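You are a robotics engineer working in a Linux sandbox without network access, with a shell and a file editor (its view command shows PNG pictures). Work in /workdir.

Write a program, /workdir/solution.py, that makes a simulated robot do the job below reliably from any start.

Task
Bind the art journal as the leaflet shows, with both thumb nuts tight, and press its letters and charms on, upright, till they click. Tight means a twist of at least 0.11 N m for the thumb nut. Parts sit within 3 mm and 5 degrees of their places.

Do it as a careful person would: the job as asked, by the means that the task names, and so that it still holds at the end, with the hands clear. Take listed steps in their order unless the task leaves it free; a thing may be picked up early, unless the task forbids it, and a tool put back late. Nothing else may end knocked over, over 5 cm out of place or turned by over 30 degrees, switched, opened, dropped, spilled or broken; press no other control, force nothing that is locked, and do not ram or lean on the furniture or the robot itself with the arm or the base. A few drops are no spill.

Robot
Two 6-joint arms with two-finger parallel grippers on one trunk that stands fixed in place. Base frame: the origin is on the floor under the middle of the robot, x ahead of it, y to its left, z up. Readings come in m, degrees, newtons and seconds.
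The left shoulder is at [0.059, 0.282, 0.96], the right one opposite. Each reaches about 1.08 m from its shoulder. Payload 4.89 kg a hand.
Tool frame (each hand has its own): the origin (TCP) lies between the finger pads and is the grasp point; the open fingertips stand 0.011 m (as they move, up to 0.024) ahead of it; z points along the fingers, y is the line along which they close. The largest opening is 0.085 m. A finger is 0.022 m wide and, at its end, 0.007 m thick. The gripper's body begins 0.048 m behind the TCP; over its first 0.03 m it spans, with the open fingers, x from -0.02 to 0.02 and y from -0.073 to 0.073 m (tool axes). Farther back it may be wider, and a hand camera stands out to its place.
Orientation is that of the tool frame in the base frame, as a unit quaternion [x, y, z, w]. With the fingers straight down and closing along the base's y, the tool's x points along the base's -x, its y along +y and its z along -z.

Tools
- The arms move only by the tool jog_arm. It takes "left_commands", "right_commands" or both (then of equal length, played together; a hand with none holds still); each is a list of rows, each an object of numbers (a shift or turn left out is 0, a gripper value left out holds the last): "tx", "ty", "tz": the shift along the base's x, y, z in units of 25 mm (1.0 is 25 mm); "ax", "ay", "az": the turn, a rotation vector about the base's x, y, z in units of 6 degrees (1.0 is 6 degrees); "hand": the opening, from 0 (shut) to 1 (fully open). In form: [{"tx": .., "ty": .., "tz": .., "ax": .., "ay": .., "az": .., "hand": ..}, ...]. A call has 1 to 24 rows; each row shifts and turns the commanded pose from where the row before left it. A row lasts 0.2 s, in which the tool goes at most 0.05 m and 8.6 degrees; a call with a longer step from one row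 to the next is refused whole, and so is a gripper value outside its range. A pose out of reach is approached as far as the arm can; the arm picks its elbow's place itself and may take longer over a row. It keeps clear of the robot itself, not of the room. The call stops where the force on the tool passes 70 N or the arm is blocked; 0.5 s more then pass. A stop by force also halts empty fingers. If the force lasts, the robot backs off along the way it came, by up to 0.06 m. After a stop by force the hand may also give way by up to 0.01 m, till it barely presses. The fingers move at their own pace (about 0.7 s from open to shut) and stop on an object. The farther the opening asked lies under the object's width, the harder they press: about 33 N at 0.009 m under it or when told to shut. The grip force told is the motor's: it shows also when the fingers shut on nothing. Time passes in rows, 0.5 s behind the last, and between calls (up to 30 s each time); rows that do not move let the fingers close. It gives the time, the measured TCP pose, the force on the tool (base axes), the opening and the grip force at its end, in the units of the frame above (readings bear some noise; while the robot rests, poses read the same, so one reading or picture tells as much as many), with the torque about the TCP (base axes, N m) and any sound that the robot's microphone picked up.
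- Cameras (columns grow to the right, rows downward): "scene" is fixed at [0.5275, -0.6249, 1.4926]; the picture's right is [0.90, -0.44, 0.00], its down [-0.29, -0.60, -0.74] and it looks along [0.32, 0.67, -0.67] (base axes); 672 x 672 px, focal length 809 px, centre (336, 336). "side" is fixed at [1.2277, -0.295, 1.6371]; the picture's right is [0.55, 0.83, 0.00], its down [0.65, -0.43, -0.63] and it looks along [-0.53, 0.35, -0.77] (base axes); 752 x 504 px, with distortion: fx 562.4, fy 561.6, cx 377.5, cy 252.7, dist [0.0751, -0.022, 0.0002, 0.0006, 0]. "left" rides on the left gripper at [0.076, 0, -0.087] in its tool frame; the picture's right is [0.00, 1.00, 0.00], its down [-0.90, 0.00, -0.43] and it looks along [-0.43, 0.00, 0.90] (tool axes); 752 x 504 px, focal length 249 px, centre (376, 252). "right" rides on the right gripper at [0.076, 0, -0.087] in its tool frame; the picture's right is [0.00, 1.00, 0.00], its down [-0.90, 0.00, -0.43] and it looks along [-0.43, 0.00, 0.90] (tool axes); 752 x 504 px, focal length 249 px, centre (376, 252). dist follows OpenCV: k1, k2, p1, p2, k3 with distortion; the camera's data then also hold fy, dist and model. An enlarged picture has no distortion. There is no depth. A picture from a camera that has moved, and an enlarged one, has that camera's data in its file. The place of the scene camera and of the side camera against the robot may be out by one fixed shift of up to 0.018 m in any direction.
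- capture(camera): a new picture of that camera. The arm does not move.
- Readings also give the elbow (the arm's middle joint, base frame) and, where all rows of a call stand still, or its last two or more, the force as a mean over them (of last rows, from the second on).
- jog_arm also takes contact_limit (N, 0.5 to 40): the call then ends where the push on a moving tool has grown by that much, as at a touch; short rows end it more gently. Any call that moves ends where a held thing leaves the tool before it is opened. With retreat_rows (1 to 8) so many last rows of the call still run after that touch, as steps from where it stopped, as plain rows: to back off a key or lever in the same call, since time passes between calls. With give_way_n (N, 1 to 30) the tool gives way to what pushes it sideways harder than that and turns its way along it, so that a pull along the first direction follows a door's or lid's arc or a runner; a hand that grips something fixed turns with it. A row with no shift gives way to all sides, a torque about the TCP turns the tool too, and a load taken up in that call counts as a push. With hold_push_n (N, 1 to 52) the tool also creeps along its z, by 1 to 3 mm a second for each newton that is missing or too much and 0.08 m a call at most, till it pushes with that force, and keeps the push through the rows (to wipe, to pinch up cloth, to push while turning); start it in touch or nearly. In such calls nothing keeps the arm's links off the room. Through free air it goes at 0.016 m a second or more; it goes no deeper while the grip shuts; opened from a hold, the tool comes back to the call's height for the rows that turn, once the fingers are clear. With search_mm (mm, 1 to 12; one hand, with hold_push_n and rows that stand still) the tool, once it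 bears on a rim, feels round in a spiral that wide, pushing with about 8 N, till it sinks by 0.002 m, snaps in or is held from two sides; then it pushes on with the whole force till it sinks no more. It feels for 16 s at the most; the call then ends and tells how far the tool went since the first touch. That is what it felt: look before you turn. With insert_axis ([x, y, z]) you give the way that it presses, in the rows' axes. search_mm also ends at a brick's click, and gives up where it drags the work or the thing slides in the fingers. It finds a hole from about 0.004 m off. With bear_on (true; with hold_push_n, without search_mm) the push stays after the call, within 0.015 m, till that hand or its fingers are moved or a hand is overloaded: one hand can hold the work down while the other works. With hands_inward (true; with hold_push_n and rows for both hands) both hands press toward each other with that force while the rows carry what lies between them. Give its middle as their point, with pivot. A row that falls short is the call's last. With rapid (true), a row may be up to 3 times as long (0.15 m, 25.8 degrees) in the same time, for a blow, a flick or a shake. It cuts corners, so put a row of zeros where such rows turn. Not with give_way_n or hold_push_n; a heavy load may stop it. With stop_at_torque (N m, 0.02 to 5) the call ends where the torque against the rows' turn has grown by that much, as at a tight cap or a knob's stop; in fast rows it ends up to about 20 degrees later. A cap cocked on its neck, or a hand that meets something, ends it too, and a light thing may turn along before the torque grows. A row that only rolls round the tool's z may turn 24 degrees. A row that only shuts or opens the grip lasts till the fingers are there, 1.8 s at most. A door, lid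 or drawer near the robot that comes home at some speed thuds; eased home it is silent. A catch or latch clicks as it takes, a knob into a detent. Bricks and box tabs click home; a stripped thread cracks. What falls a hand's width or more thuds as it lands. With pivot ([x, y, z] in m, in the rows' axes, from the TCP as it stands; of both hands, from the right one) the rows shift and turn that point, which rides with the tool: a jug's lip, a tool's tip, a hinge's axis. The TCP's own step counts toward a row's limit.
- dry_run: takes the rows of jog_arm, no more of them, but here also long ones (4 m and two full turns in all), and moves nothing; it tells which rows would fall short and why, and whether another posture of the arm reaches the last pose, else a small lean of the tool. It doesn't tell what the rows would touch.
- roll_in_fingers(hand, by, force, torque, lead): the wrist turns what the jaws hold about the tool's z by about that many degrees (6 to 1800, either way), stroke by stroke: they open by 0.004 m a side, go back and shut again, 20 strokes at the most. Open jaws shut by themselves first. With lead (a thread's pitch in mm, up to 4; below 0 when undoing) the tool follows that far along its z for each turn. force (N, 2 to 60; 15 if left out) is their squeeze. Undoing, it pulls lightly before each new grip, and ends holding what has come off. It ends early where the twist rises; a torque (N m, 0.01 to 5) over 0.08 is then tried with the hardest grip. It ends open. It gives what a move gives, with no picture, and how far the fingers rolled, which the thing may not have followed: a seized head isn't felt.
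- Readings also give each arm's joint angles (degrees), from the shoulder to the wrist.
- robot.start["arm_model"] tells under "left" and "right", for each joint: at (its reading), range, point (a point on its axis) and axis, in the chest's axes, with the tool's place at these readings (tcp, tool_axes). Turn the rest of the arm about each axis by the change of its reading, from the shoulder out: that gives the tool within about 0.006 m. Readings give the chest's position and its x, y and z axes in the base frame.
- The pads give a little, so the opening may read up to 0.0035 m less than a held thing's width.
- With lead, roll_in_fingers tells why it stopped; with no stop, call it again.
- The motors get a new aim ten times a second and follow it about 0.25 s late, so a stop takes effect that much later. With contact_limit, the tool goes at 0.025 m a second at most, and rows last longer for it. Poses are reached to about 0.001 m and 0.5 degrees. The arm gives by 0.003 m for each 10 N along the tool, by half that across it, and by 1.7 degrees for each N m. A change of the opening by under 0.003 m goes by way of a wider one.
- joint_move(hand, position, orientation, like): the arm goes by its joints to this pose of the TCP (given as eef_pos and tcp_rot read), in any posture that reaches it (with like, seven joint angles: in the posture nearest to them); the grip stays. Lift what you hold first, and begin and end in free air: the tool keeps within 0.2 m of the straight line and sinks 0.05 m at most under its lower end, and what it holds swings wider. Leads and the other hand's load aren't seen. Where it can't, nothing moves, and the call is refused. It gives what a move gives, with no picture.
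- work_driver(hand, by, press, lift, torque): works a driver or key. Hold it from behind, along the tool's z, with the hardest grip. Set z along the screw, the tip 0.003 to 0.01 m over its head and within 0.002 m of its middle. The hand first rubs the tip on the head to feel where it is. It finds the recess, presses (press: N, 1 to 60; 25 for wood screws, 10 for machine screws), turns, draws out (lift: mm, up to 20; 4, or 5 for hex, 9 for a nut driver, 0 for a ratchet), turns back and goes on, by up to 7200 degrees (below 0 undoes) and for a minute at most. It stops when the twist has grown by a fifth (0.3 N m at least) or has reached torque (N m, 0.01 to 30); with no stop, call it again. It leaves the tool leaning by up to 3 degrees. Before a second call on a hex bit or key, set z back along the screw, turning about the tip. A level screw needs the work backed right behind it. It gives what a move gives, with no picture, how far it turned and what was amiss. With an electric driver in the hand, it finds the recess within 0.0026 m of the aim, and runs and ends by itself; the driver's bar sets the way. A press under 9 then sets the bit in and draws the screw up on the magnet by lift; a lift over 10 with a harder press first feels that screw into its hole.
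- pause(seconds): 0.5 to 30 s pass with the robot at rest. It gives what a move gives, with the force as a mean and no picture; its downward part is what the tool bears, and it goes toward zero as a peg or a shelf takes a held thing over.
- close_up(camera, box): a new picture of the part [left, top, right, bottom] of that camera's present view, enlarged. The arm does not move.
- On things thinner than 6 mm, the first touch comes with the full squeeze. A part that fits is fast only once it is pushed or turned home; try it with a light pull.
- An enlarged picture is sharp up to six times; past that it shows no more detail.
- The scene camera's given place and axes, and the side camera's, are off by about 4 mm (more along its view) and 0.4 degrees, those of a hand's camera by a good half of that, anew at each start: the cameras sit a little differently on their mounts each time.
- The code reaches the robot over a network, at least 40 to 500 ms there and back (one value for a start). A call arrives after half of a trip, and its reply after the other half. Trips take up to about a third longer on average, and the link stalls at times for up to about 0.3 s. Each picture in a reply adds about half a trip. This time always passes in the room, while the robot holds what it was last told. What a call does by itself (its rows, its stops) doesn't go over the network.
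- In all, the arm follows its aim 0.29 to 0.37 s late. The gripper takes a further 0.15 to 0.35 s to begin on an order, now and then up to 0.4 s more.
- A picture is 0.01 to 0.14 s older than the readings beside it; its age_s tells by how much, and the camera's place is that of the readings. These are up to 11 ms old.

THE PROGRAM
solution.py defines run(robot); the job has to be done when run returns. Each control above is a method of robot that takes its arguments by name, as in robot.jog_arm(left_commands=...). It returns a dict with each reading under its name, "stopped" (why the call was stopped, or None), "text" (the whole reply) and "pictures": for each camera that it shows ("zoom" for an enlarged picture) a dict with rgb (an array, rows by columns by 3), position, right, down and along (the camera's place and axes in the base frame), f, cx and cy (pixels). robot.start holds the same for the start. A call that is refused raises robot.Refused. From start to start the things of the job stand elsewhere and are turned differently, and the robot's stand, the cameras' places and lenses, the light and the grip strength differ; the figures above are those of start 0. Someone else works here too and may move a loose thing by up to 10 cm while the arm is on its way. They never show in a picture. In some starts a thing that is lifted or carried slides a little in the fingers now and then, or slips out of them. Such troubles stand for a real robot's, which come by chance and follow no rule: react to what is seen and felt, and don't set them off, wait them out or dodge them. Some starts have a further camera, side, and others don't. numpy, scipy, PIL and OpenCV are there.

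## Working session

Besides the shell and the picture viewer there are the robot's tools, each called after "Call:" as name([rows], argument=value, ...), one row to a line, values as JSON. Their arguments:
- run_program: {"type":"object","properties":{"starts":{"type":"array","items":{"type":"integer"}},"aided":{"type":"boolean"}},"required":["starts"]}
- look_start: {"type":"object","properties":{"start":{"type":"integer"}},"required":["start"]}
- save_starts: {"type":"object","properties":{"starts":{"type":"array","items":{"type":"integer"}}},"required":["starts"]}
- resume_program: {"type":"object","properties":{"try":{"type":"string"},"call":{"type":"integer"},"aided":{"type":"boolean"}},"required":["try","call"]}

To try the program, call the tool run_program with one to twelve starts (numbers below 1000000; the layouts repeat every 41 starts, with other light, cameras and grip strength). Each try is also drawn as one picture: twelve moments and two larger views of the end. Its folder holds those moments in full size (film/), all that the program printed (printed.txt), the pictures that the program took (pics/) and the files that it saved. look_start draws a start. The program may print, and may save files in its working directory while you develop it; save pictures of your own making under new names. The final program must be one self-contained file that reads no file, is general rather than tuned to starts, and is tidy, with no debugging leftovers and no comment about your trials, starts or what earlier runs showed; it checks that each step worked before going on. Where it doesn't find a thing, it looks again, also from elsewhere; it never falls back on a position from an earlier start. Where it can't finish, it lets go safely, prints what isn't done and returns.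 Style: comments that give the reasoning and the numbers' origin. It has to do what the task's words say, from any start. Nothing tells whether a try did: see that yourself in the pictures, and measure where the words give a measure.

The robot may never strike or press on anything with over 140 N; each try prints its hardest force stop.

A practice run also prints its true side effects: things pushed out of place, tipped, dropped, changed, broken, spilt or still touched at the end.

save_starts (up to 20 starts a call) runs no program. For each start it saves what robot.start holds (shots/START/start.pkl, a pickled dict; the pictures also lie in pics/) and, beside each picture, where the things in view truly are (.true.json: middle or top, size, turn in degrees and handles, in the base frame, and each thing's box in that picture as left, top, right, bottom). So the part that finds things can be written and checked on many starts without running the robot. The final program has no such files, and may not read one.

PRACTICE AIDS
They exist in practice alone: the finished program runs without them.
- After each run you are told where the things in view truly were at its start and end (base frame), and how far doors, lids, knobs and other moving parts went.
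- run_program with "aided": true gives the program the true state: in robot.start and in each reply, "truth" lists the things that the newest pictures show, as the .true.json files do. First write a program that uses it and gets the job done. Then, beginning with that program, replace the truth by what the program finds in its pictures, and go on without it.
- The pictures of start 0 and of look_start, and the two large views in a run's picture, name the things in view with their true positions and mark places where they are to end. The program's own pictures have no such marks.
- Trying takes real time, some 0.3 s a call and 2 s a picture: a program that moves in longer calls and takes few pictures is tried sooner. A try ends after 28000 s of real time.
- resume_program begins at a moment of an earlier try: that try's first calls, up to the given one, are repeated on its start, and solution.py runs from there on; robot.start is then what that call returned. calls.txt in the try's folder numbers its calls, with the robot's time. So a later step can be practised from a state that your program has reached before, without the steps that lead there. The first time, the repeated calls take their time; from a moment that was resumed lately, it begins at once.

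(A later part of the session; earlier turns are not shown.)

```bash
cd /workdir; cat src/70_fitting.py
```

```text
# ======================================================================
# Putting a held part into its seat
# ======================================================================

def held(arm):
    """The load, with its pose in the base frame."""
    return arm.load.at(arm.pose @ arm.load.pose)


def from_the_side(arm):
    return arm.pose.R[2, 2] > -0.5


def measure_load(arm, bench, views):
    """Sees how the load sits in the fingers; it may have slid or turned
    between the pads. Gives how far (m) any of it is from where it was thought."""
    kind, before = arm.load.kind, held(arm)
    solids = bench.solids()
    scans = [Scan(view, solids) for view in views]
    pads = arm.load.pose.inverse() @ Pose(EZ * 0.015)
    # The hand's own picture hardly tells a shift along its line of sight.
    leeway = (3, 0.4, 0.7, 0.4, 1.5, 0.4) if all(view.arm is arm for view in views) else (4, 1, 4, 1, 5, 1)
    part = measure(kind, before.pose, scans, solids, leeway, pads)
    for spread in (1, 2, 4):
        starts = [before.pose @ pads @ Pose(np.array([x, 0, z]) * spread * MM, turn(EY, degrees)) @ pads.inverse()
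                  for x, z, degrees in itertools.product(range(-8, 9, 4), range(-4, 9, 4), range(-20 * spread, 21 * spread, 4))]
        for pose in climb(kind, scans, starts, 3 * spread, 0.4, np.array([1, 0.1, 1, 0.1, 1, 0.1]), pads)[:2]:
            other = measure(kind, pose, scans, solids, (4, 0.6, 4, 0.6, 5, 0.6), pads)
            if other.rank > part.rank + 0.06:
                part = other
        # Only a large part can have slid far and still be held.
        if part.support > 0.6 or not kind.long:
            break
    if part.support < (0.45 if kind.long else 0.3):
        raise Mishap(f"the {kind.name} does not show in the fingers", before.pose.p)
    # Its knurls make a nut seem up to 4 mm nearer than it is, so unless it has
    # plainly slid, the grasp tells more.
    if (kind is NUT and np.linalg.norm(part.pose.p - before.pose.p) < 4.5 * MM
            and angle_between(part.pose.R[:, 2], before.pose.R[:, 2]) < 6):
        return 0.0
    pose = arm.pose.inverse() @ part.pose
    if not (kind.long or kind.oval):
        # The pads hold a square tile squarer than a picture can tell.
        side = max(np.r_[pose.R.T, -pose.R.T], key=lambda axis: axis[1])
        if angle_between(side, EY) < 6:
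            pose = Pose(pose.p, least_turn(side, side * (0, 1, 1)) @ pose.R)
    arm.load = part.at(pose)
    return np.linalg.norm(part.pose(kind.probes) - before.pose(kind.probes), axis=1).max()


def watch_load(arm, bench, closely):
    """Measures the load with the camera that sees it best; closely, with both."""
    part, views = held(arm), []
    if closely or from_the_side(arm):
        beside = part.pose.p + bench.frame.R @ [-0.1, -0.17 * arm.side, 0.13] * (1.3 if part.kind in SHEETS else 1)
        eye = bench.at(*ABOVE_JOURNAL) if from_the_side(arm) else beside
        views.append(view_from(arm.other, bench, part.surroundings(0.012), eye))
    if closely or not from_the_side(arm):
        views.append(arm.look(part.surroundings(0.012)))
    return measure_load(arm, bench, views)


def hover_over(arm, bench, mouth, depth, closely):
    """Holds the load over the pose mouth, and makes sure that, as it now sits
    in the fingers, the hand can lower it from there by depth."""
    travel(arm, bench, mouth.shifted(6 * MM * EZ) @ arm.load.pose.inverse(), rest=2)
    if watch_load(arm, bench, closely) > 3 * MM and not closely and not from_the_side(arm):
        watch_load(arm, bench, True)
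    tool = mouth.shifted(-depth * EZ) @ arm.load.pose.inverse()
    if arm.slack(tool) < 2 * MM or clearance(hand_spheres(round(arm.opening / MM)), [tool], bench.solids())[0] < 0:
        raise Mishap(f"the {arm.load.kind.name} has slid too far in the fingers", mouth.p)


def align(arm, pose, about, within):
    """Brings the load to the pose. The arm's aim turns in half degrees, so
    straight moves then centre the point that matters."""
    arm.move(pose @ arm.load.pose.inverse(), step=0.02, rest=2)
    for _ in range(2):
        miss = (pose(about) - held(arm).pose(about)) * (1, 1, 0)
        if np.abs(miss).max() > within:
            arm.move(arm.pose.shifted(miss), rest=2)


def sunk(arm, mouth, about=np.zeros(3)):
    """How far the load is below the pose."""
    return (mouth(about) - held(arm).pose(about))[2]


def thread_on(arm, bench, mouth, depth, about=np.zeros(3)):
    """Lowers the load, by depth, onto the two posts, which it meets in the
    pose mouth. Their tips catch it from about a millimetre off. Where it
    stands on them instead, it looks again and then tries to each side."""
    sides = [(0, 0)] * 3 + [(1, 0), (-1, 0), (0, 1), (0, -1), (0, 0), (1, 1), (-1, -1), (1, -1), (-1, 1), (2, 0), (-2, 0)]
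    for attempt, side in enumerate(sides):
        if side == (0, 0):
            hover_over(arm, bench, mouth, depth, closely=attempt > 1)
        align(arm, mouth.shifted(np.r_[side, 3] * MM), about, 0.62 * MM)
        arm.move(arm.pose.shifted(-(depth + 3 * MM) * EZ), step=0.003, limit=3.5)
        if sunk(arm, mouth, about) > min(0.55 * depth, 4 * MM):
            return
        arm.move(arm.pose.shifted(EZ * (sunk(arm, mouth, about) + 6 * MM)), rest=1)
    raise Mishap(f"the {arm.load.kind.name} does not go onto the posts", mouth.p)


def feel_on(arm, bench, mouth, depth, force, is_on, closely=False):
    """Lowers the load onto a post or a stud, which it meets in the pose
    mouth. Unless is_on says that it went on, it feels round for the hole."""
    hover_over(arm, bench, mouth, depth, closely)
    align(arm, mouth.shifted(3 * MM * EZ), np.zeros(3), 0.8 * MM)
    arm.move(arm.pose.shifted(-(depth + 7 * MM) * EZ), step=0.003, limit=3)
    if not is_on():
        arm.jog([{}] * 2, hold_push_n=force, search_mm=3.5, insert_axis=[0, 0, -1])


def lower(arm, bench, opening, tool):
    """Goes down from the pose as far as the opened fingers will have room."""
    drops = np.arange(0, 60) * MM
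    room = clearance(hand_spheres(round(opening / MM)), [tool.shifted(-drop * EZ) for drop in drops],
                     [solid for solid in bench.solids() if solid.name != "post"])
    arm.move(tool.shifted(-drops[max(0, np.argmax(np.r_[room, 0] < 2 * MM) - 1)] * EZ), step=0.005, limit=5)


def pat(arm, bench, part, force=8):
    """Presses on a part's middle with the shut fingertips. Gives how much
    higher (m) it lies than its pose says."""
    top = part.pose([0, 0, part.kind.size[2] / 2])
    yaw = round(arm.unwound(arm.pose)[1] / 180) * 180 if part.kind.long else 0
    for lean in (0, 6, 12, 18, 24, 30):
        touch = fingertips_on(part.boxes(), top, turn(np.cross(EZ, unit(arm.shoulder - top)), lean) @ hand_axes(yaw))
        if arm.slack(touch.shifted(0.02 * EZ)) > 3 * MM:
            break
    travel(arm, bench, touch.shifted(0.012 * EZ), opening=0, rest=3)
    arm.move(touch.shifted(-4 * MM * EZ), step=0.005, limit=force)
    proud = (arm.pose.p - touch.p)[2]
    rise(arm, bench)
    return proud


def fell_into(bench, seated, height):
    """Whether a part like this one has by itself come to lie in its seat, or
    up to height over it. It then no longer counts as loose."""
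    kind = seated.kind
    for part in bench.lying(kind):
        *aside, up = seated.pose.local(part.pose.p)
        askew = 0 if kind is NUT else wrapped(part.pose.yaw - seated.pose.yaw, 180 if kind.plain else 360)
        if np.abs(aside).max() < 3 * MM and -3 * MM < up < height and part.pose.tilt < 10 and abs(askew) < 4:
            bench.loose.remove(part)
            return True
    return False


# ======================================================================
# Pages, cover, strips and bar
# ======================================================================

SPINE = np.array([0, POSTS[0][1], 0]) * MM
ABOVE_JOURNAL = (5, 35, 310)


def lay_aside(arm, bench):
    """Lays the held sheet on the stack, clear of the posts and jutting out at
    the front, where it can be gripped afresh. Gives that place."""
    kind = arm.load.kind
    place = bench.level(-32 * from_the_side(arm), -18, bench.stack_top + 8 + kind.size[2] / MM / 2)
    rise(arm, bench)
    travel(arm, bench, place.shifted(0.015 * EZ) @ arm.load.pose.inverse())
    arm.move(arm.pose.shifted(-0.025 * EZ), step=0.005, limit=3)
    arm.release(min(arm.opening + 12 * MM, FULL_OPENING))
    back_off(arm)
    return place.p


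def bind_sheet(crew, bench, kind):
    """Threads a page or the cover onto the posts."""
    half = kind.size[2] / MM / 2
    top = bench.stack_top + (0 if kind is PAGES[0] else STRIP.size[2] / MM) + 2 * half
    sheet = Part(kind, bench.level(0, 0, top - half))
    if not fell_into(bench, sheet, 6 * MM):
        arm = fetch(crew, bench, kind, [sheet.pose])
        thread_on(arm, bench, bench.level(0, 0, POST_TIP + half), 5 * MM, SPINE)
        # With its spine dipped it goes farther down the posts before the lower
        # finger meets the stack. It slides down the rest when it is let go.
        hinge = Pose(held(arm).pose(SPINE), bench.frame.R)
        opening = min(arm.opening + 8 * MM, FULL_OPENING)
        lower(arm, bench, opening, hinge @ Pose(R=turn(EX, -6 * from_the_side(arm))) @ hinge.inverse() @ arm.pose)
        arm.release(opening)
        back_off(arm)
        if not from_the_side(arm) or arm is crew.left:
            park(arm, bench)
        view, solids = view_from(crew.left, bench, sheet.surroundings(0.012), bench.at(*ABOVE_JOURNAL)), bench.solids()
        seen = measure(kind, sheet.pose, [Scan(view, solids)], solids, (2, 2, 4, 3, 1, 1))
        if seen.support < 0.45 or np.abs((seen.pose(SPINE) - sheet.pose(SPINE))[:2]).max() > 2.5 * MM:
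            raise Mishap(f"the {kind.name} is not on the posts", sheet.pose.p)
    bench.fitted.append(sheet)
    bench.stack_top, bench.on_top = top, sheet.boxes()[1:]


def lay_strip(crew, bench, kind):
    """Threads a spacer strip or the spine bar onto the posts and pats it down."""
    half = kind.size[2] / MM / 2
    strip = Part(kind, bench.level(0, POSTS[0][1], bench.stack_top + half))
    arm = crew.left
    if not fell_into(bench, strip, 6 * MM):
        seats = [bench.level(0, POSTS[0][1], POST_TIP - 8 + half, yaw) for yaw in (0, 180)]
        arm = fetch(crew, bench, kind, seats)
        opening = arm.opening + 6 * MM
        seat = serves(arm, bench, arm.load, arm.opening, seats) or seats[0]
        thread_on(arm, bench, seat.shifted(8 * MM * EZ), 7 * MM)
        lower(arm, bench, opening, arm.pose)
        # An end that stood on a post would by now have turned it in the fingers.
        watch_load(arm, bench, False)
        if abs(held(arm).pose.R[2, 0]) > math.sin(math.radians(4.5)):
            raise Mishap(f"the {kind.name} stands on a post", seat.p)
        arm.release(opening)
        arm.move(arm.pose.shifted(0.02 * EZ))
    # The height at which it bears also tells that the sheet under it lies flat.
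    # The stack gives by up to 2 mm; with a strip missing it would be 4.4 mm lower.
    if not any(-4 * MM < pat(arm, bench, strip, force) < 2 * MM for force in (8, 20)):
        bench.loose.append(strip)
        raise Mishap(f"the {kind.name} does not lie flat on the stack", strip.pose.p)
    bench.fitted.append(strip)
    bench.on_top += strip.boxes()


# ======================================================================
# Thumb nuts
# ======================================================================

NUT_SINKS = 2.5 * MM    # how far a nut drops over a post's tip before its thread bears
FREE_RUN = 1750         # degrees that it is sure to run from there: it has 4.3 mm to go, 0.8 mm a turn
# N m. The task asks for 0.11, and a reading may be 0.05 out. Much more would
# squeeze the spine so that the cover's fore edge rises.
TIGHT = 0.18
NUT_OPENING = 0.027


def seated_nut(bench, post):
    """Tightening presses the stack together by about a millimetre."""
    return Part(NUT, bench.level(*post, bench.stack_top + (BAR.size[2] + NUT.size[2] / 2) / MM - 1))


def swing(tool, axis, degrees, step):
    """Rows that turn the hand about the upright line through a point, and
    the pose in which they end."""
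    count = max(1, math.ceil(abs(degrees) / step))
    places = [axis + turn(EZ, degrees * k / count) @ (tool.p - axis) for k in range(count + 1)]
    rows = [dict(zip(("tx", "ty", "tz", "az"), np.r_[(b - a) / ROW_SHIFT, degrees / count / ROW_TURN].tolist()))
            for a, b in zip(places, places[1:])]
    return rows, Pose(places[-1], turn(EZ, degrees) @ tool.R)


class Strokes:
    """The strokes with which a hand turns a nut on its post, from the yaw
    first to the yaw last. Where the post is too far off for an upright hand,
    the hand leans and goes round on a cone."""

    def __init__(self, arm, bench, post):
        self.arm = arm
        # Fingertips that rubbed on the bar would feel like a tight nut.
        self.tip = bench.at(*post, bench.stack_top + BAR.size[2] / MM + 3.5)
        solids = [solid for solid in bench.solids() if np.linalg.norm((solid.pose.p - self.tip)[:2]) > 5 * MM]
        yaws = arm.unwound(Pose(self.tip, DOWN))[1] + np.arange(200, -201, -5)
        for self.lean, least in ((0, 150), (5, 170), (8, 150), (12, 130), (16, 110), (20, 90), (24, 70), (28, 40)):
            tools = [self.pose(yaw) for yaw in yaws]
            free = clearance(hand_spheres(round(NUT_OPENING / MM)), tools, solids) > 1.5 * MM
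            free &= [arm.slack(tool) > 3 * MM and abs(arm.unwound(tool)[1] - yaw) < 5 for tool, yaw in zip(tools, yaws)]
            run = max((list(run) for ok, run in itertools.groupby(yaws, dict(zip(yaws, free)).get) if ok), key=len, default=[0])
            if run[0] - run[-1] >= least:
                # The last degrees are kept for trying the nut's twist.
                self.first, self.last = run[0], run[-1] + 5
                return
        raise Trouble("a thumb nut is out of reach")

    @property
    def yaw(self):
        return self.arm.unwound(self.arm.pose)[1]

    @property
    def fast(self):
        return MOST_TURN if self.lean else MOST_ROLL

    def pose(self, yaw):
        """The tool on the nut, the fingertips' lower corner at the height of tip."""
        axes, raised = hand_axes(yaw, self.lean), PAD_HALF_WIDTH * math.sin(math.radians(self.lean))
        return Pose(self.tip + EZ * raised - axes[:, 2] * fingertip(NUT.size[0]), axes)

    def regrip(self, yaw):
        """Lets go, swings to the yaw and grips anew."""
        rows, end = swing(self.arm.pose, self.tip, yaw - self.yaw, self.fast)
        rows += self.arm.rows_through([self.pose(yaw)], 0.02, end)
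        self.arm.jog([{"hand": NUT_OPENING / FULL_OPENING}] + rows + [{}, {"hand": 0}], give_way_n=30)
        if abs(self.arm.opening - NUT.size[0]) > 4 * MM:
            self.leave()
            raise Mishap("the thumb nut is not on its post", self.tip)

    def turn_to(self, yaw, step):
        """Tells whether the nut ran free. A light push follows the thread."""
        return self.arm.jog(swing(self.arm.pose, self.tip, yaw - self.yaw, step)[0], hold_push_n=2, stop_at_torque=TIGHT)

    def resists(self):
        """Winds the wrist up by degrees; tells whether the nut holds the twist.
        The pads may first slip by 22 degrees, from one knurl to the next."""
        for _ in range(24):
            self.arm.jog(swing(self.arm.pose, self.tip, -1.5, MOST_TURN)[0] + [{}, {}], give_way_n=30)
            if self.arm.reading("wrist_torque")[2] > TIGHT:
                return True
            if self.yaw < self.last - 3.5:
                break
        return False

    def leave(self):
        self.arm.grip(NUT_OPENING)
        self.arm.move(self.arm.pose.shifted(0.03 * EZ))


def tighten(crew, bench, post, free_run=0):
    """Turns a nut down till it holds the twist; slowly after its free run."""
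    arm = crew.left
    strokes = Strokes(arm, bench, post)
    start = strokes.pose(np.clip(strokes.yaw, strokes.last, strokes.first))
    park(crew.right, bench)
    if np.linalg.norm(arm.pose.p - start.p) > 0.02:
        travel(arm, bench, start.shifted(0.025 * EZ), NUT_OPENING, rest=2)
    arm.move(start, step=0.01, limit=6)
    turned, snug = 0, not free_run
    while turned < 1.7 * FREE_RUN:
        strokes.regrip(strokes.first)
        if snug and strokes.resists():
            return strokes.leave()
        # A stop takes effect late, so the twist overshoots the more, the faster it turns.
        slow = turned + strokes.first - strokes.last > free_run
        snug = not strokes.turn_to(strokes.last, 5 if slow else strokes.fast)
        turned += max(strokes.first - strokes.yaw, 30)
        if snug and strokes.resists():
            return strokes.leave()
    strokes.leave()
    raise Mishap("the thumb nut does not get tight", strokes.tip)


def screw_nut(crew, bench, post):
    """Sets a thumb nut on the post and screws it down."""
    nut, free_run = seated_nut(bench, post), 0
    if not fell_into(bench, nut, 7 * MM):
        seats = [bench.level(*post, POST_TIP + NUT.size[2] / MM / 2, yaw) for yaw in range(0, 360, 15)]
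        arm = fetch(crew, bench, NUT, seats)
        mouth = serves(arm, bench, arm.load, arm.opening, seats) or seats[0]
        feel_on(arm, bench, mouth, NUT_SINKS, 8, lambda: sunk(arm, mouth) > 0.7 * NUT_SINKS)
        if sunk(arm, mouth) > 2.2 * NUT_SINKS:
            raise Mishap("the thumb nut misses the post", mouth.p)
        # From here on it is never pulled: a thread that had caught would lift
        # the journal out of the jig. A short turn under a light push starts it.
        turns = [swing(arm.pose, nut.pose.p, degrees, MOST_TURN) for degrees in (-40, -25, -10)]
        arm.jog(next((rows for rows, end in turns if arm.slack(end) > 2 * MM), [{}]), hold_push_n=3)
        arm.release(NUT_OPENING)
        free_run = FREE_RUN
    tighten(crew, bench, post, free_run)
    if pat(crew.left, bench, nut) > 2.2 * MM:
        raise Trouble("a thumb nut jams before it is down on the bar")
    bench.fitted.append(nut)
    bench.on_top += nut.boxes()


# ======================================================================
# Letters and charms
# ======================================================================

STUD_HEIGHT = 4 * MM


def journal_views(crew, bench):
    park(crew.right, bench)
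    points = Part(COVER, bench.level(0, 0, bench.stack_top)).surroundings(0.015)
    return [view_from(crew.left, bench, points, bench.at(*eye)) for eye in ((-20, 60, 290), (-120, -60, 260))]


def fitted_cover(bench):
    return next(part for part in bench.fitted if part.kind is COVER)


def measure_cover(crew, bench):
    """Finds the cover's true pose; its holes leave it some play on the posts."""
    cover = fitted_cover(bench)
    solids = [solid for solid in bench.solids() if solid.name not in (COVER.name, "stack")]
    fit = fit_edges(COVER.edges, cover.pose, journal_views(crew, bench), (2, 1.3, 0.9, 0.7), (1, 1, 0.3, 0.3, 0.3, 1), solids)
    if fit.support > 0.4:
        cover.pose = fit.pose


def press_ornament(crew, bench, kind, x, y):
    """Presses a letter or a charm onto its stud till it clicks."""
    ornament = Part(kind, fitted_cover(bench).pose @ Pose([x * MM, y * MM, (COVER.size[2] + kind.size[2]) / 2]))
    if fell_into(bench, ornament, 3 * MM):
        if pat(crew.left, bench, ornament, 18) > 1.5 * MM:
            raise Mishap(f"the {kind.name} does not go home", ornament.pose.p)
    else:
        arm = fetch(crew, bench, kind, [ornament.pose])
        mouth, clicks = ornament.pose.shifted(STUD_HEIGHT * EZ), crew.clicks
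        for attempt in range(4):
            feel_on(arm, bench, mouth, STUD_HEIGHT, 12, lambda: crew.clicks > clicks, closely=attempt > 0)
            if crew.clicks == clicks and sunk(arm, mouth) > 0.4 * STUD_HEIGHT:
                arm.jog([{}] * 6, hold_push_n=20)
            # What is down on the cover is not pulled at, lest the journal come along.
            if crew.clicks > clicks or sunk(arm, mouth) > 0.75 * STUD_HEIGHT:
                arm.release(arm.opening + 5 * MM)
                back_off(arm, 0.03)
                break
            arm.move(arm.pose.shifted(0.015 * EZ))
        if crew.clicks == clicks:
            raise Mishap(f"the {kind.name} does not click on", mouth.p)
    bench.fitted.append(ornament)
    bench.on_top += ornament.boxes()


def inspect(crew, bench):
    """A last look that every letter and charm sits upright in its place. Their
    clicks have told that they are down."""
    views = journal_views(crew, bench)
    for part in bench.fitted[-len(ORNAMENTS):]:
        solids = [solid for solid in bench.solids() if np.linalg.norm(solid.pose.p - part.pose.p) > 5 * MM]
        seen = measure(part.kind, part.pose, [Scan(view, solids) for view in views], solids)
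        off = np.abs(seen.pose.offset_from(part.pose))
        if seen.merit < 0.15 or off[:2].max() > 3 * MM or off[5] > math.radians(5):
            raise Trouble(f"the {part.kind.name} does not show in its place")
```

```bash
cd /workdir; cat src/55_survey.py src/40_bench.py
```

```text
# ======================================================================
# Taking stock of the bench
# ======================================================================

def calibration_views(arm, bench):
    """Pictures of the leaflet's print and the jig. The turns between them
    show the mount's sideways error, the tilts its error along the view."""
    target, views = bench.at(70, 0, 45), []
    for yaw, pitch, distance in ((0, 10, 0.32), (-65, 5, 0.3), (-30, 45, 0.3), (-10, 20, 0.24), (45, 15, 0.3), (-15, -10, 0.3)):
        for extra in range(0, 40, 4):
            axes = hand_axes(yaw * arm.side, pitch + extra)
            eye = target - distance * axes @ unit([-0.45, 0, 0.89]) - extra * 1.5 * MM * bench.frame.R[:, 0]
            tool = Pose(eye - axes @ CAMERA.p, axes)
            if arm.slack(tool) > 0.015 and clearance(hand_spheres(85), [tool], bench.solids())[0] > 0.025:
                travel(arm, bench, tool, opening=FULL_OPENING)
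                views.append(arm.look(ball(target, 0.48 * distance)))
                break
    return views


def find_bench(crew):
    """Finds the jig and measures it, to a millimetre or two for now. Gives
    the bench and the pictures of it."""
    arm, other = crew.left, crew.right
    other.move(Pose([0.48, -0.45, max(other.pose.p[2], 1.1)], DOWN))
    for x, y, pitch in ((0.6, 0.08, 25), (0.6, 0.25, 30), (0.6, -0.05, 30), (0.7, 0.1, 15), (0.48, 0.1, 25)):
        arm.move(Pose([x, y, 1.13], hand_axes(0, pitch)), opening=FULL_OPENING, rest=1)
        first = arm.look(ball(arm.pose([0.03, 0, 0.3]), 0.19))
        frame = spot_jig(first)
        if frame is None:
            continue
        views = calibration_views(arm, Bench(frame))
        if calibrate(views):
            # One picture tells least about how far off the jig is.
            sight = unit(frame.p - first.pose.p)
            fit = max((fit_jig(frame.shifted(sight * farther * MM), views) for farther in range(-36, 49, 12)),
                      key=lambda fit: fit.support)
            if fit.support > 0.5:
                return Bench(fit.pose), views
    raise Trouble("the jig was not found")


def view_of_patch(arm, bench, x, y, eye, z=(0,), **options):
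    """A picture of the part of the bench within these ranges."""
    points = np.array([bench.at(*corner) for corner in itertools.product(x, y, z)])
    return view_from(arm, bench, points, bench.at(*eye), **options)


def bench_views(crew, bench, aside=0):
    """Overlapping pictures of the bench left of the rack, by turns from the
    front and from above, and two that look in behind the jig."""
    park(crew.right, bench)
    views = [view_of_patch(crew.left, bench, (78, 125), (-75, 75), (70, y, 230)) for y in (150, -120)]
    for x, y in ((-20, -100), (-120, 20), (0, 130), (-120, 240), (0, 350), (-120, 460)):
        views.append(view_of_patch(crew.left, bench, (-145, 170), (y + aside - 130, y + aside + 130),
                                   (x, y + aside, 290), yaws=range(-30, 31, 15)))
    return views


def rack_views(crew, bench):
    """Pictures of the sheets' faces and of their backs."""
    park(crew.left, bench)
    return [view_of_patch(crew.right, bench, (-110, 100), (-430, -120), (-190, y, 280), (0, 110), yaws=range(-30, 31, 15))
            for y in (-140, -400)]


def views_round(crew, bench, point, radius):
    """Pictures of a spot from three sides."""
    arm = crew.left if bench.place_of(point)[1] > -150 else crew.right
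    park(arm.other, bench)
    return [view_from(arm, bench, ball(point, radius), point + bench.frame.R @ np.array(way) * (0.11 + radius))
            for way in ((-0.6, 0.35, 0.9), (0, 0.05, 1.1), (-0.3, -0.5, 0.95))]


def slot_pose(bench, y):
    """A sheet stands on its spine and faces the jig, leaning back a little."""
    return Pose(bench.at(0, y - 1.7, 54), bench.frame.R @ turn(EX, -91))


def read_rack(bench, views):
    """Tells by their colours which sheet stands in which slot."""
    bench.rack_unseen = False
    standing = [Part(PAGES[0], slot_pose(bench, y)) for y in SLOTS]
    merits, measured = np.zeros((len(SLOTS), len(SHEETS))), {}
    for slot, here in enumerate(standing):
        solids = bench.solids() + [part.boxes()[0] for part in standing if part is not here]
        scans = [Scan(view, solids) for view in views]
        for number, kind in enumerate(SHEETS):
            merits[slot, number] = merit(kind, scans, here.pose.p[None], here.pose.R[None])[0]
        measured[slot] = scans, solids
    for slot, number in zip(*linear_sum_assignment(-merits)):
        bench.loose.append(measure(SHEETS[number], standing[slot].pose, *measured[slot], (3, 1, 2, 2, 1, 1)))


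def resting_poses(kind, bench, spots, count=40000):
    """Random poses in which a sheet could rest near the spots: one edge about
    level, and its lowest corner on the mat, on the rack or on the stack."""
    random = np.random.default_rng(0)
    angles = np.c_[random.uniform(0, 360, count), random.normal(0, 10, count), random.uniform(0, 360, count)]
    axes = Rotation.from_euler("ZYX", angles, degrees=True).as_matrix()
    axes[::5] = axes[::5] @ turn(EZ, 90)
    places = random.choice(spots, count) - np.einsum("nij,nj->ni", axes, 0.8 * random.choice(kind.probes, count))
    ground = random.choice([0, 0, 0, 20, bench.stack_top], count) * MM
    places[:, 2] = bench.frame.p[2] + ground + np.abs(axes[:, 2]) @ kind.size / 2
    return places, axes


def search_sheet(kind, views, bench):
    """Finds a sheet that is out of its slot, however it lies. Gives a list."""
    solids = bench.solids()
    scans = [Scan(view, solids) for view in views]
    ranges = np.arange(-150, 151, 8), np.arange(-480, 300, 8), np.arange(0, 120, 8)
    spots = bench.frame(np.stack(np.meshgrid(*ranges), -1).reshape(-1, 3) * MM)
    votes = np.zeros(len(spots))
    for scan in scans:
        v, u, shows = scan.locate(scan.view.pose.local(spots).T)
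        votes += shows * (scan.blot(kind.body)[v // Scan.COARSE, u // Scan.COARSE] - 0.3)
    if votes.max() < 0.5:
        return []
    places, axes = resting_poses(kind, bench, spots[votes > 0.55 * votes.max()])
    rough, parts = [], []
    for quick, score in ((functools.partial(overlap, cells=(7, 5)), overlap), (functools.partial(merit, stride=2),) * 2):
        starts = [Pose(places[k], axes[k]) for k in np.argsort(-quick(kind, scans, places, axes))[:24]]
        rough += climb(kind, scans, starts, 25, 3, score=score)
    for number, pose in enumerate(rough):
        near = showing(scans, pose(kind.probes), 0.1) or scans[:4]
        # A plain back tells little by its colour, so its outline leads the way.
        outlined = fit_edges(kind.edges, pose, [scan.view for scan in near], (9, 7, 5, 4, 3), None, solids).pose
        parts += [measure(kind, alike, near, solids) for alike in kind.lookalikes(outlined)]
        if all(np.linalg.norm(pose.p - other.p) > 6 * MM for other in rough[:number]):
            parts.append(settle(kind, near, kind.lookalikes(pose), solids))
    best = max(parts, key=lambda part: part.rank + part.has_room(solids))
    # Its back looks the same either way round; most likely it has turned little.
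    near = showing(scans, best.pose(kind.probes), 0.1) or scans[:4]
    best = max((measure(kind, pose, near, solids) for pose in kind.lookalikes(best.pose)),
               key=lambda part: part.rank + 0.04 * part.pose.R[0, 0])
    return [best] if best.support > 0.5 and best.merit > 0.25 and best.has_room(solids) else []


def take_stock(bench, views):
    """Brings the list of loose parts up to date with the pictures."""
    for kind in filter(bench.missing, SHEETS):
        bench.loose += search_sheet(kind, views, bench)
    known = [part for part in bench.loose if part.kind in SMALL_KINDS]
    solids = bench.solids(*known)
    scans = [Scan(view, solids) for view in views]
    for part in sorted(known, key=lambda part: SMALL_KINDS.index(part.kind)):
        near = showing(scans, part.pose(part.kind.probes), share=0.75)
        if len(near) > 1:
            bench.loose.remove(part)
            part = levelled(measure(part.kind, part.pose, near, bench.solids()), near, bench.solids())
            if not part.plain_to_see:
                continue
            bench.loose.append(part)
        for scan in scans:
            scan.cover(part)
    # Other things of like colours lie behind the mat, so that comes last. A
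    # part on its side may show none of its telling colours.
    spots = bench.spots()
    behind = bench.place_of(spots)[:, 0] > 140
    for ranking, where in ((likely_places, ~behind), (odd_places, ~behind), (likely_places, behind)):
        for kind in SMALL_KINDS:
            search(kind, scans, ranking, spots[where], bench)


def look_round(crew, bench, point, radius=0.11):
    # A sheet that has fallen may lie as high as the tops of those in the rack.
    height, radius = (0.06, 0.15) if any(map(bench.missing, SHEETS)) else (0.01, radius)
    take_stock(bench, views_round(crew, bench, np.r_[point[:2], bench.frame.p[2] + height], radius))


def survey(crew):
    """Calibrates both cameras and finds the bench and the parts on it."""
    bench, of_jig = find_bench(crew)
    of_bench = bench_views(crew, bench)
    park(crew.left, bench)
    of_jig += calibration_views(crew.right, bench)
    of_rack = rack_views(crew, bench)
    if not calibrate(of_jig + of_bench + of_rack):
        raise Trouble("the hand cameras could not be calibrated")
    bench.frame = fit_jig(bench.frame, of_jig + of_bench[:5]).pose
    read_rack(bench, of_rack)
    take_stock(bench, of_bench)
    if any(map(bench.missing, SMALL_KINDS)):
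        take_stock(bench, bench_views(crew, bench, aside=60))
    for part in [part for part in bench.loose if part.kind in SMALL_KINDS and part.support < 0.68]:
        look_round(crew, bench, part.pose.p, 0.04 + part.kind.size.max() / 2.5)
    return bench


def look_for(crew, bench, kind):
    """Searches the whole bench till a part of the kind is found; for a sheet,
    first along the way from the rack to the jig."""
    for y in (-200, -20, -350) if kind in SHEETS else ():
        if not bench.lying(kind):
            look_round(crew, bench, bench.at(-30, y, 0))
    for aside in (0, -50, 60, 120):
        if bench.lying(kind):
            return
        take_stock(bench, bench_views(crew, bench, aside))
        if not bench.lying(kind):
            take_stock(bench, rack_views(crew, bench))
    if not bench.lying(kind):
        raise Trouble(f"no {kind.name} can be found")
# ======================================================================
# The bench: the mat with its jig, rack and rails, and the leaflet
# ======================================================================
# All sizes are in mm, measured in calibrated pictures. The bench frame has
# its origin on the mat under the journal's middle; x points to the journal's
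# head and y to its spine.

PAGE_SIZE = np.array([150, 108])
POSTS = np.array([(-40, 44), (40, 44)])
POST_TIP = 83.5
BACK_COVER_TOP = 34.0
TABLE_TOP = -9.0
TABLE_FRONT = -126.0
MAT_SIZE = np.array([208, 820])
SLOTS = -159.0 - 45 * np.arange(6)
LEAFLET_FOOT, LEAFLET_LEAN = 114.5, 16.0

JIG_EDGES = Edges().prism(rectangle(*PAGE_SIZE), 30, BACK_COVER_TOP, 4, creases=False)
JIG_EDGES.prism(rectangle(160, 118), 0, 30, 6, creases=False)
for post in POSTS:
    JIG_EDGES.prism(ellipse(5, 5, 16) + post, 38, 72, 1.5, creases=False)


class Bench:
    """Where the bench stands, and the solids that stand on it now."""

    def __init__(self, frame):
        self.frame = frame
        self.stack_top = BACK_COVER_TOP     # the face of the last sheet bound
        self.on_top = []                    # boxes of what lies on that face
        self.loose = []                     # parts in known places, yet to be fitted
        self.fitted = []
        self.failed_grasps = []             # tool poses
        self.doubted = []                   # places where a hand did not see its part
        self.rack_unseen = True

    def at(self, x, y, z):
        return self.frame(np.array([x, y, z]) * MM)

    def place_of(self, point):
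        return self.frame.local(point) / MM

    def box(self, x, y, z, name):
        """A box from its three ranges."""
        ranges = np.array([x, y, z], float) * MM
        return Box(self.frame @ Pose(ranges.mean(1)), ranges[:, 1] - ranges[:, 0], name)

    def ground(self):
        return [self.box((TABLE_FRONT, 600), (-450, 1000), (-45, TABLE_TOP), "table"),
                self.box(*np.outer(MAT_SIZE / 2, (-1, 1)), (-20, 0), "mat")]

    def jig(self):
        # The journal has some play in the jig, and so have the sheets on the posts.
        return [self.box((-80, 80), (-59, 59), (0, 30), "jig"),
                self.box((-77.5, 77.5), (-56, 56), (30, self.stack_top), "stack")] + [
            self.box((x - 2.5, x + 2.5), (y - 2.5, y + 2.5), (30, POST_TIP), "post") for x, y in POSTS] + self.on_top

    def fixtures(self):
        lean = turn(EY, LEAFLET_LEAN)
        leaflet = self.frame @ Pose(np.array([LEAFLET_FOOT, -35, TABLE_TOP]) * MM, lean) @ Pose([0.03, 0, 0.145])
        solids = [Box(leaflet, [0.06, 0.425, 0.30], "leaflet")]
        solids += [self.box((-100, 100), (y - 4, y + 4), (0, 8), "rail") for y in (265, 385)]
        solids += [self.box((x - 4, x + 4), (92, 120), (0, 8), "rest") for x in (-60, 60)]
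        solids += [self.box((-62, 62), (y - 7, y + 9), (0, 24), "slot") for y in SLOTS]
        if self.rack_unseen:
            solids += [self.box((-75, 75), (y - 3, y + 6), (0, 108), "sheet") for y in SLOTS]
        return solids + self.jig()

    def solids(self, *without):
        return self.ground() + self.fixtures() + [box for part in self.loose if part not in without for box in part.boxes()]

    def lying(self, kind):
        return [part for part in self.loose if part.kind is kind]

    def missing(self, kind):
        """How many parts of the kind are in no known place."""
        return kind.count - sum(part.kind is kind for part in self.loose + self.fitted)

    def level(self, x, y, z, yaw=0):
        """A level pose at this place."""
        return Pose(self.at(x, y, z), self.frame.R @ turn(EZ, yaw))

    def spots(self):
        """Points at which a part's middle may be: just over some surface."""
        ranges = np.arange(TABLE_FRONT, 220, 5), np.arange(-450, 600, 5), np.arange(-6, 96, 6)
        spots = self.frame(np.stack(np.meshgrid(*ranges), -1).reshape(-1, 3) * MM)
        gaps = {solid: solid.distance(spots) for solid in self.ground() + self.fixtures()}
        bearing = [gaps[solid] for solid in gaps if solid.name in ("table", "mat", "stack")]
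        return spots[(np.min(list(gaps.values()), axis=0) > MM) & (np.min(bearing, axis=0) < 22 * MM)]


def spot_jig(view):
    """Finds the black back cover in its light wooden frame. Gives the bench
    frame, to within a centimetre or two, or None."""
    pixel = 2.5
    # Patches (x, y, length, width) that must be dark, and that must be light.
    dark = [(x, y, 40, 30) for x in (-48, 0, 48) for y in (-32, 0)] + [(0, 32, 130, 30)]
    light = [(x, y, 5, 50) for x in (-78, 78) for y in (-25, 25)]
    light += [(x, y, 70, 5) for x in (-35, 35) for y in (-57, 57)]
    shown = np.stack(np.meshgrid(*(np.arange(0, n, 4) for n in view.rgb.shape[1::-1])), axis=-1)
    fingers = np.isfinite(hands_met_at(view, view.rays(shown))).astype(np.uint8)
    fingers = cv2.dilate(cv2.resize(fingers, view.rgb.shape[1::-1]), np.ones((25, 25)))
    best = (0.15, None)
    for height, yaw in itertools.product(np.arange(0.72, view.pose.p[2] - 0.22, 0.02), range(-24, 25, 6)):
        plane = Pose([view.pose.p[0] + 0.3, view.pose.p[1], height], turn(EZ, yaw))
        image, points = plan_view(view, plane, (-0.3, 0.35), (-0.4, 0.4), pixel * MM)
        pixels = view.project(points)
        level = np.log(image[..., 0].astype(np.float32) + 20)
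        level[~view.holds(pixels) | (sample(fingers, pixels) > 0)] = np.log(np.median(view.rgb) + 20)

        def means(image, patches):
            blurred = {size: cv2.blur(image, (round(size[1] / pixel), round(size[0] / pixel)))
                       for size in {patch[2:] for patch in patches}}
            return [np.roll(blurred[patch[2:]], (-round(patch[0] / pixel), -round(patch[1] / pixel)), (0, 1))
                    for patch in patches]

        match = np.min(means(cv2.dilate(level, None), light), axis=0) - np.max(means(level, dark), axis=0)
        spot = np.unravel_index(np.argmax(match), match.shape)
        if match[spot] > best[0]:
            best = match[spot], Pose(points[spot] - EZ * BACK_COVER_TOP * MM, plane.R)
    return best[1]


def fit_jig(frame, views):
    """The bench frame, from the jig's outline and its posts."""
    leeway = (30, 30, 30, 0.01, 0.01, 10)
    frame = fit_edges(JIG_EDGES, frame, views, (16, 12, 8, 6, 4, 3), leeway).pose
    # The block hides its own far edges; it is taken smaller to spare the near ones.
    core = Bench(frame).box((-77, 77), (-56, 56), (0, 27), "jig")
    return fit_edges(JIG_EDGES, frame, views, (2, 1.5, 1, 0.7, 0.7), leeway, [core])
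```

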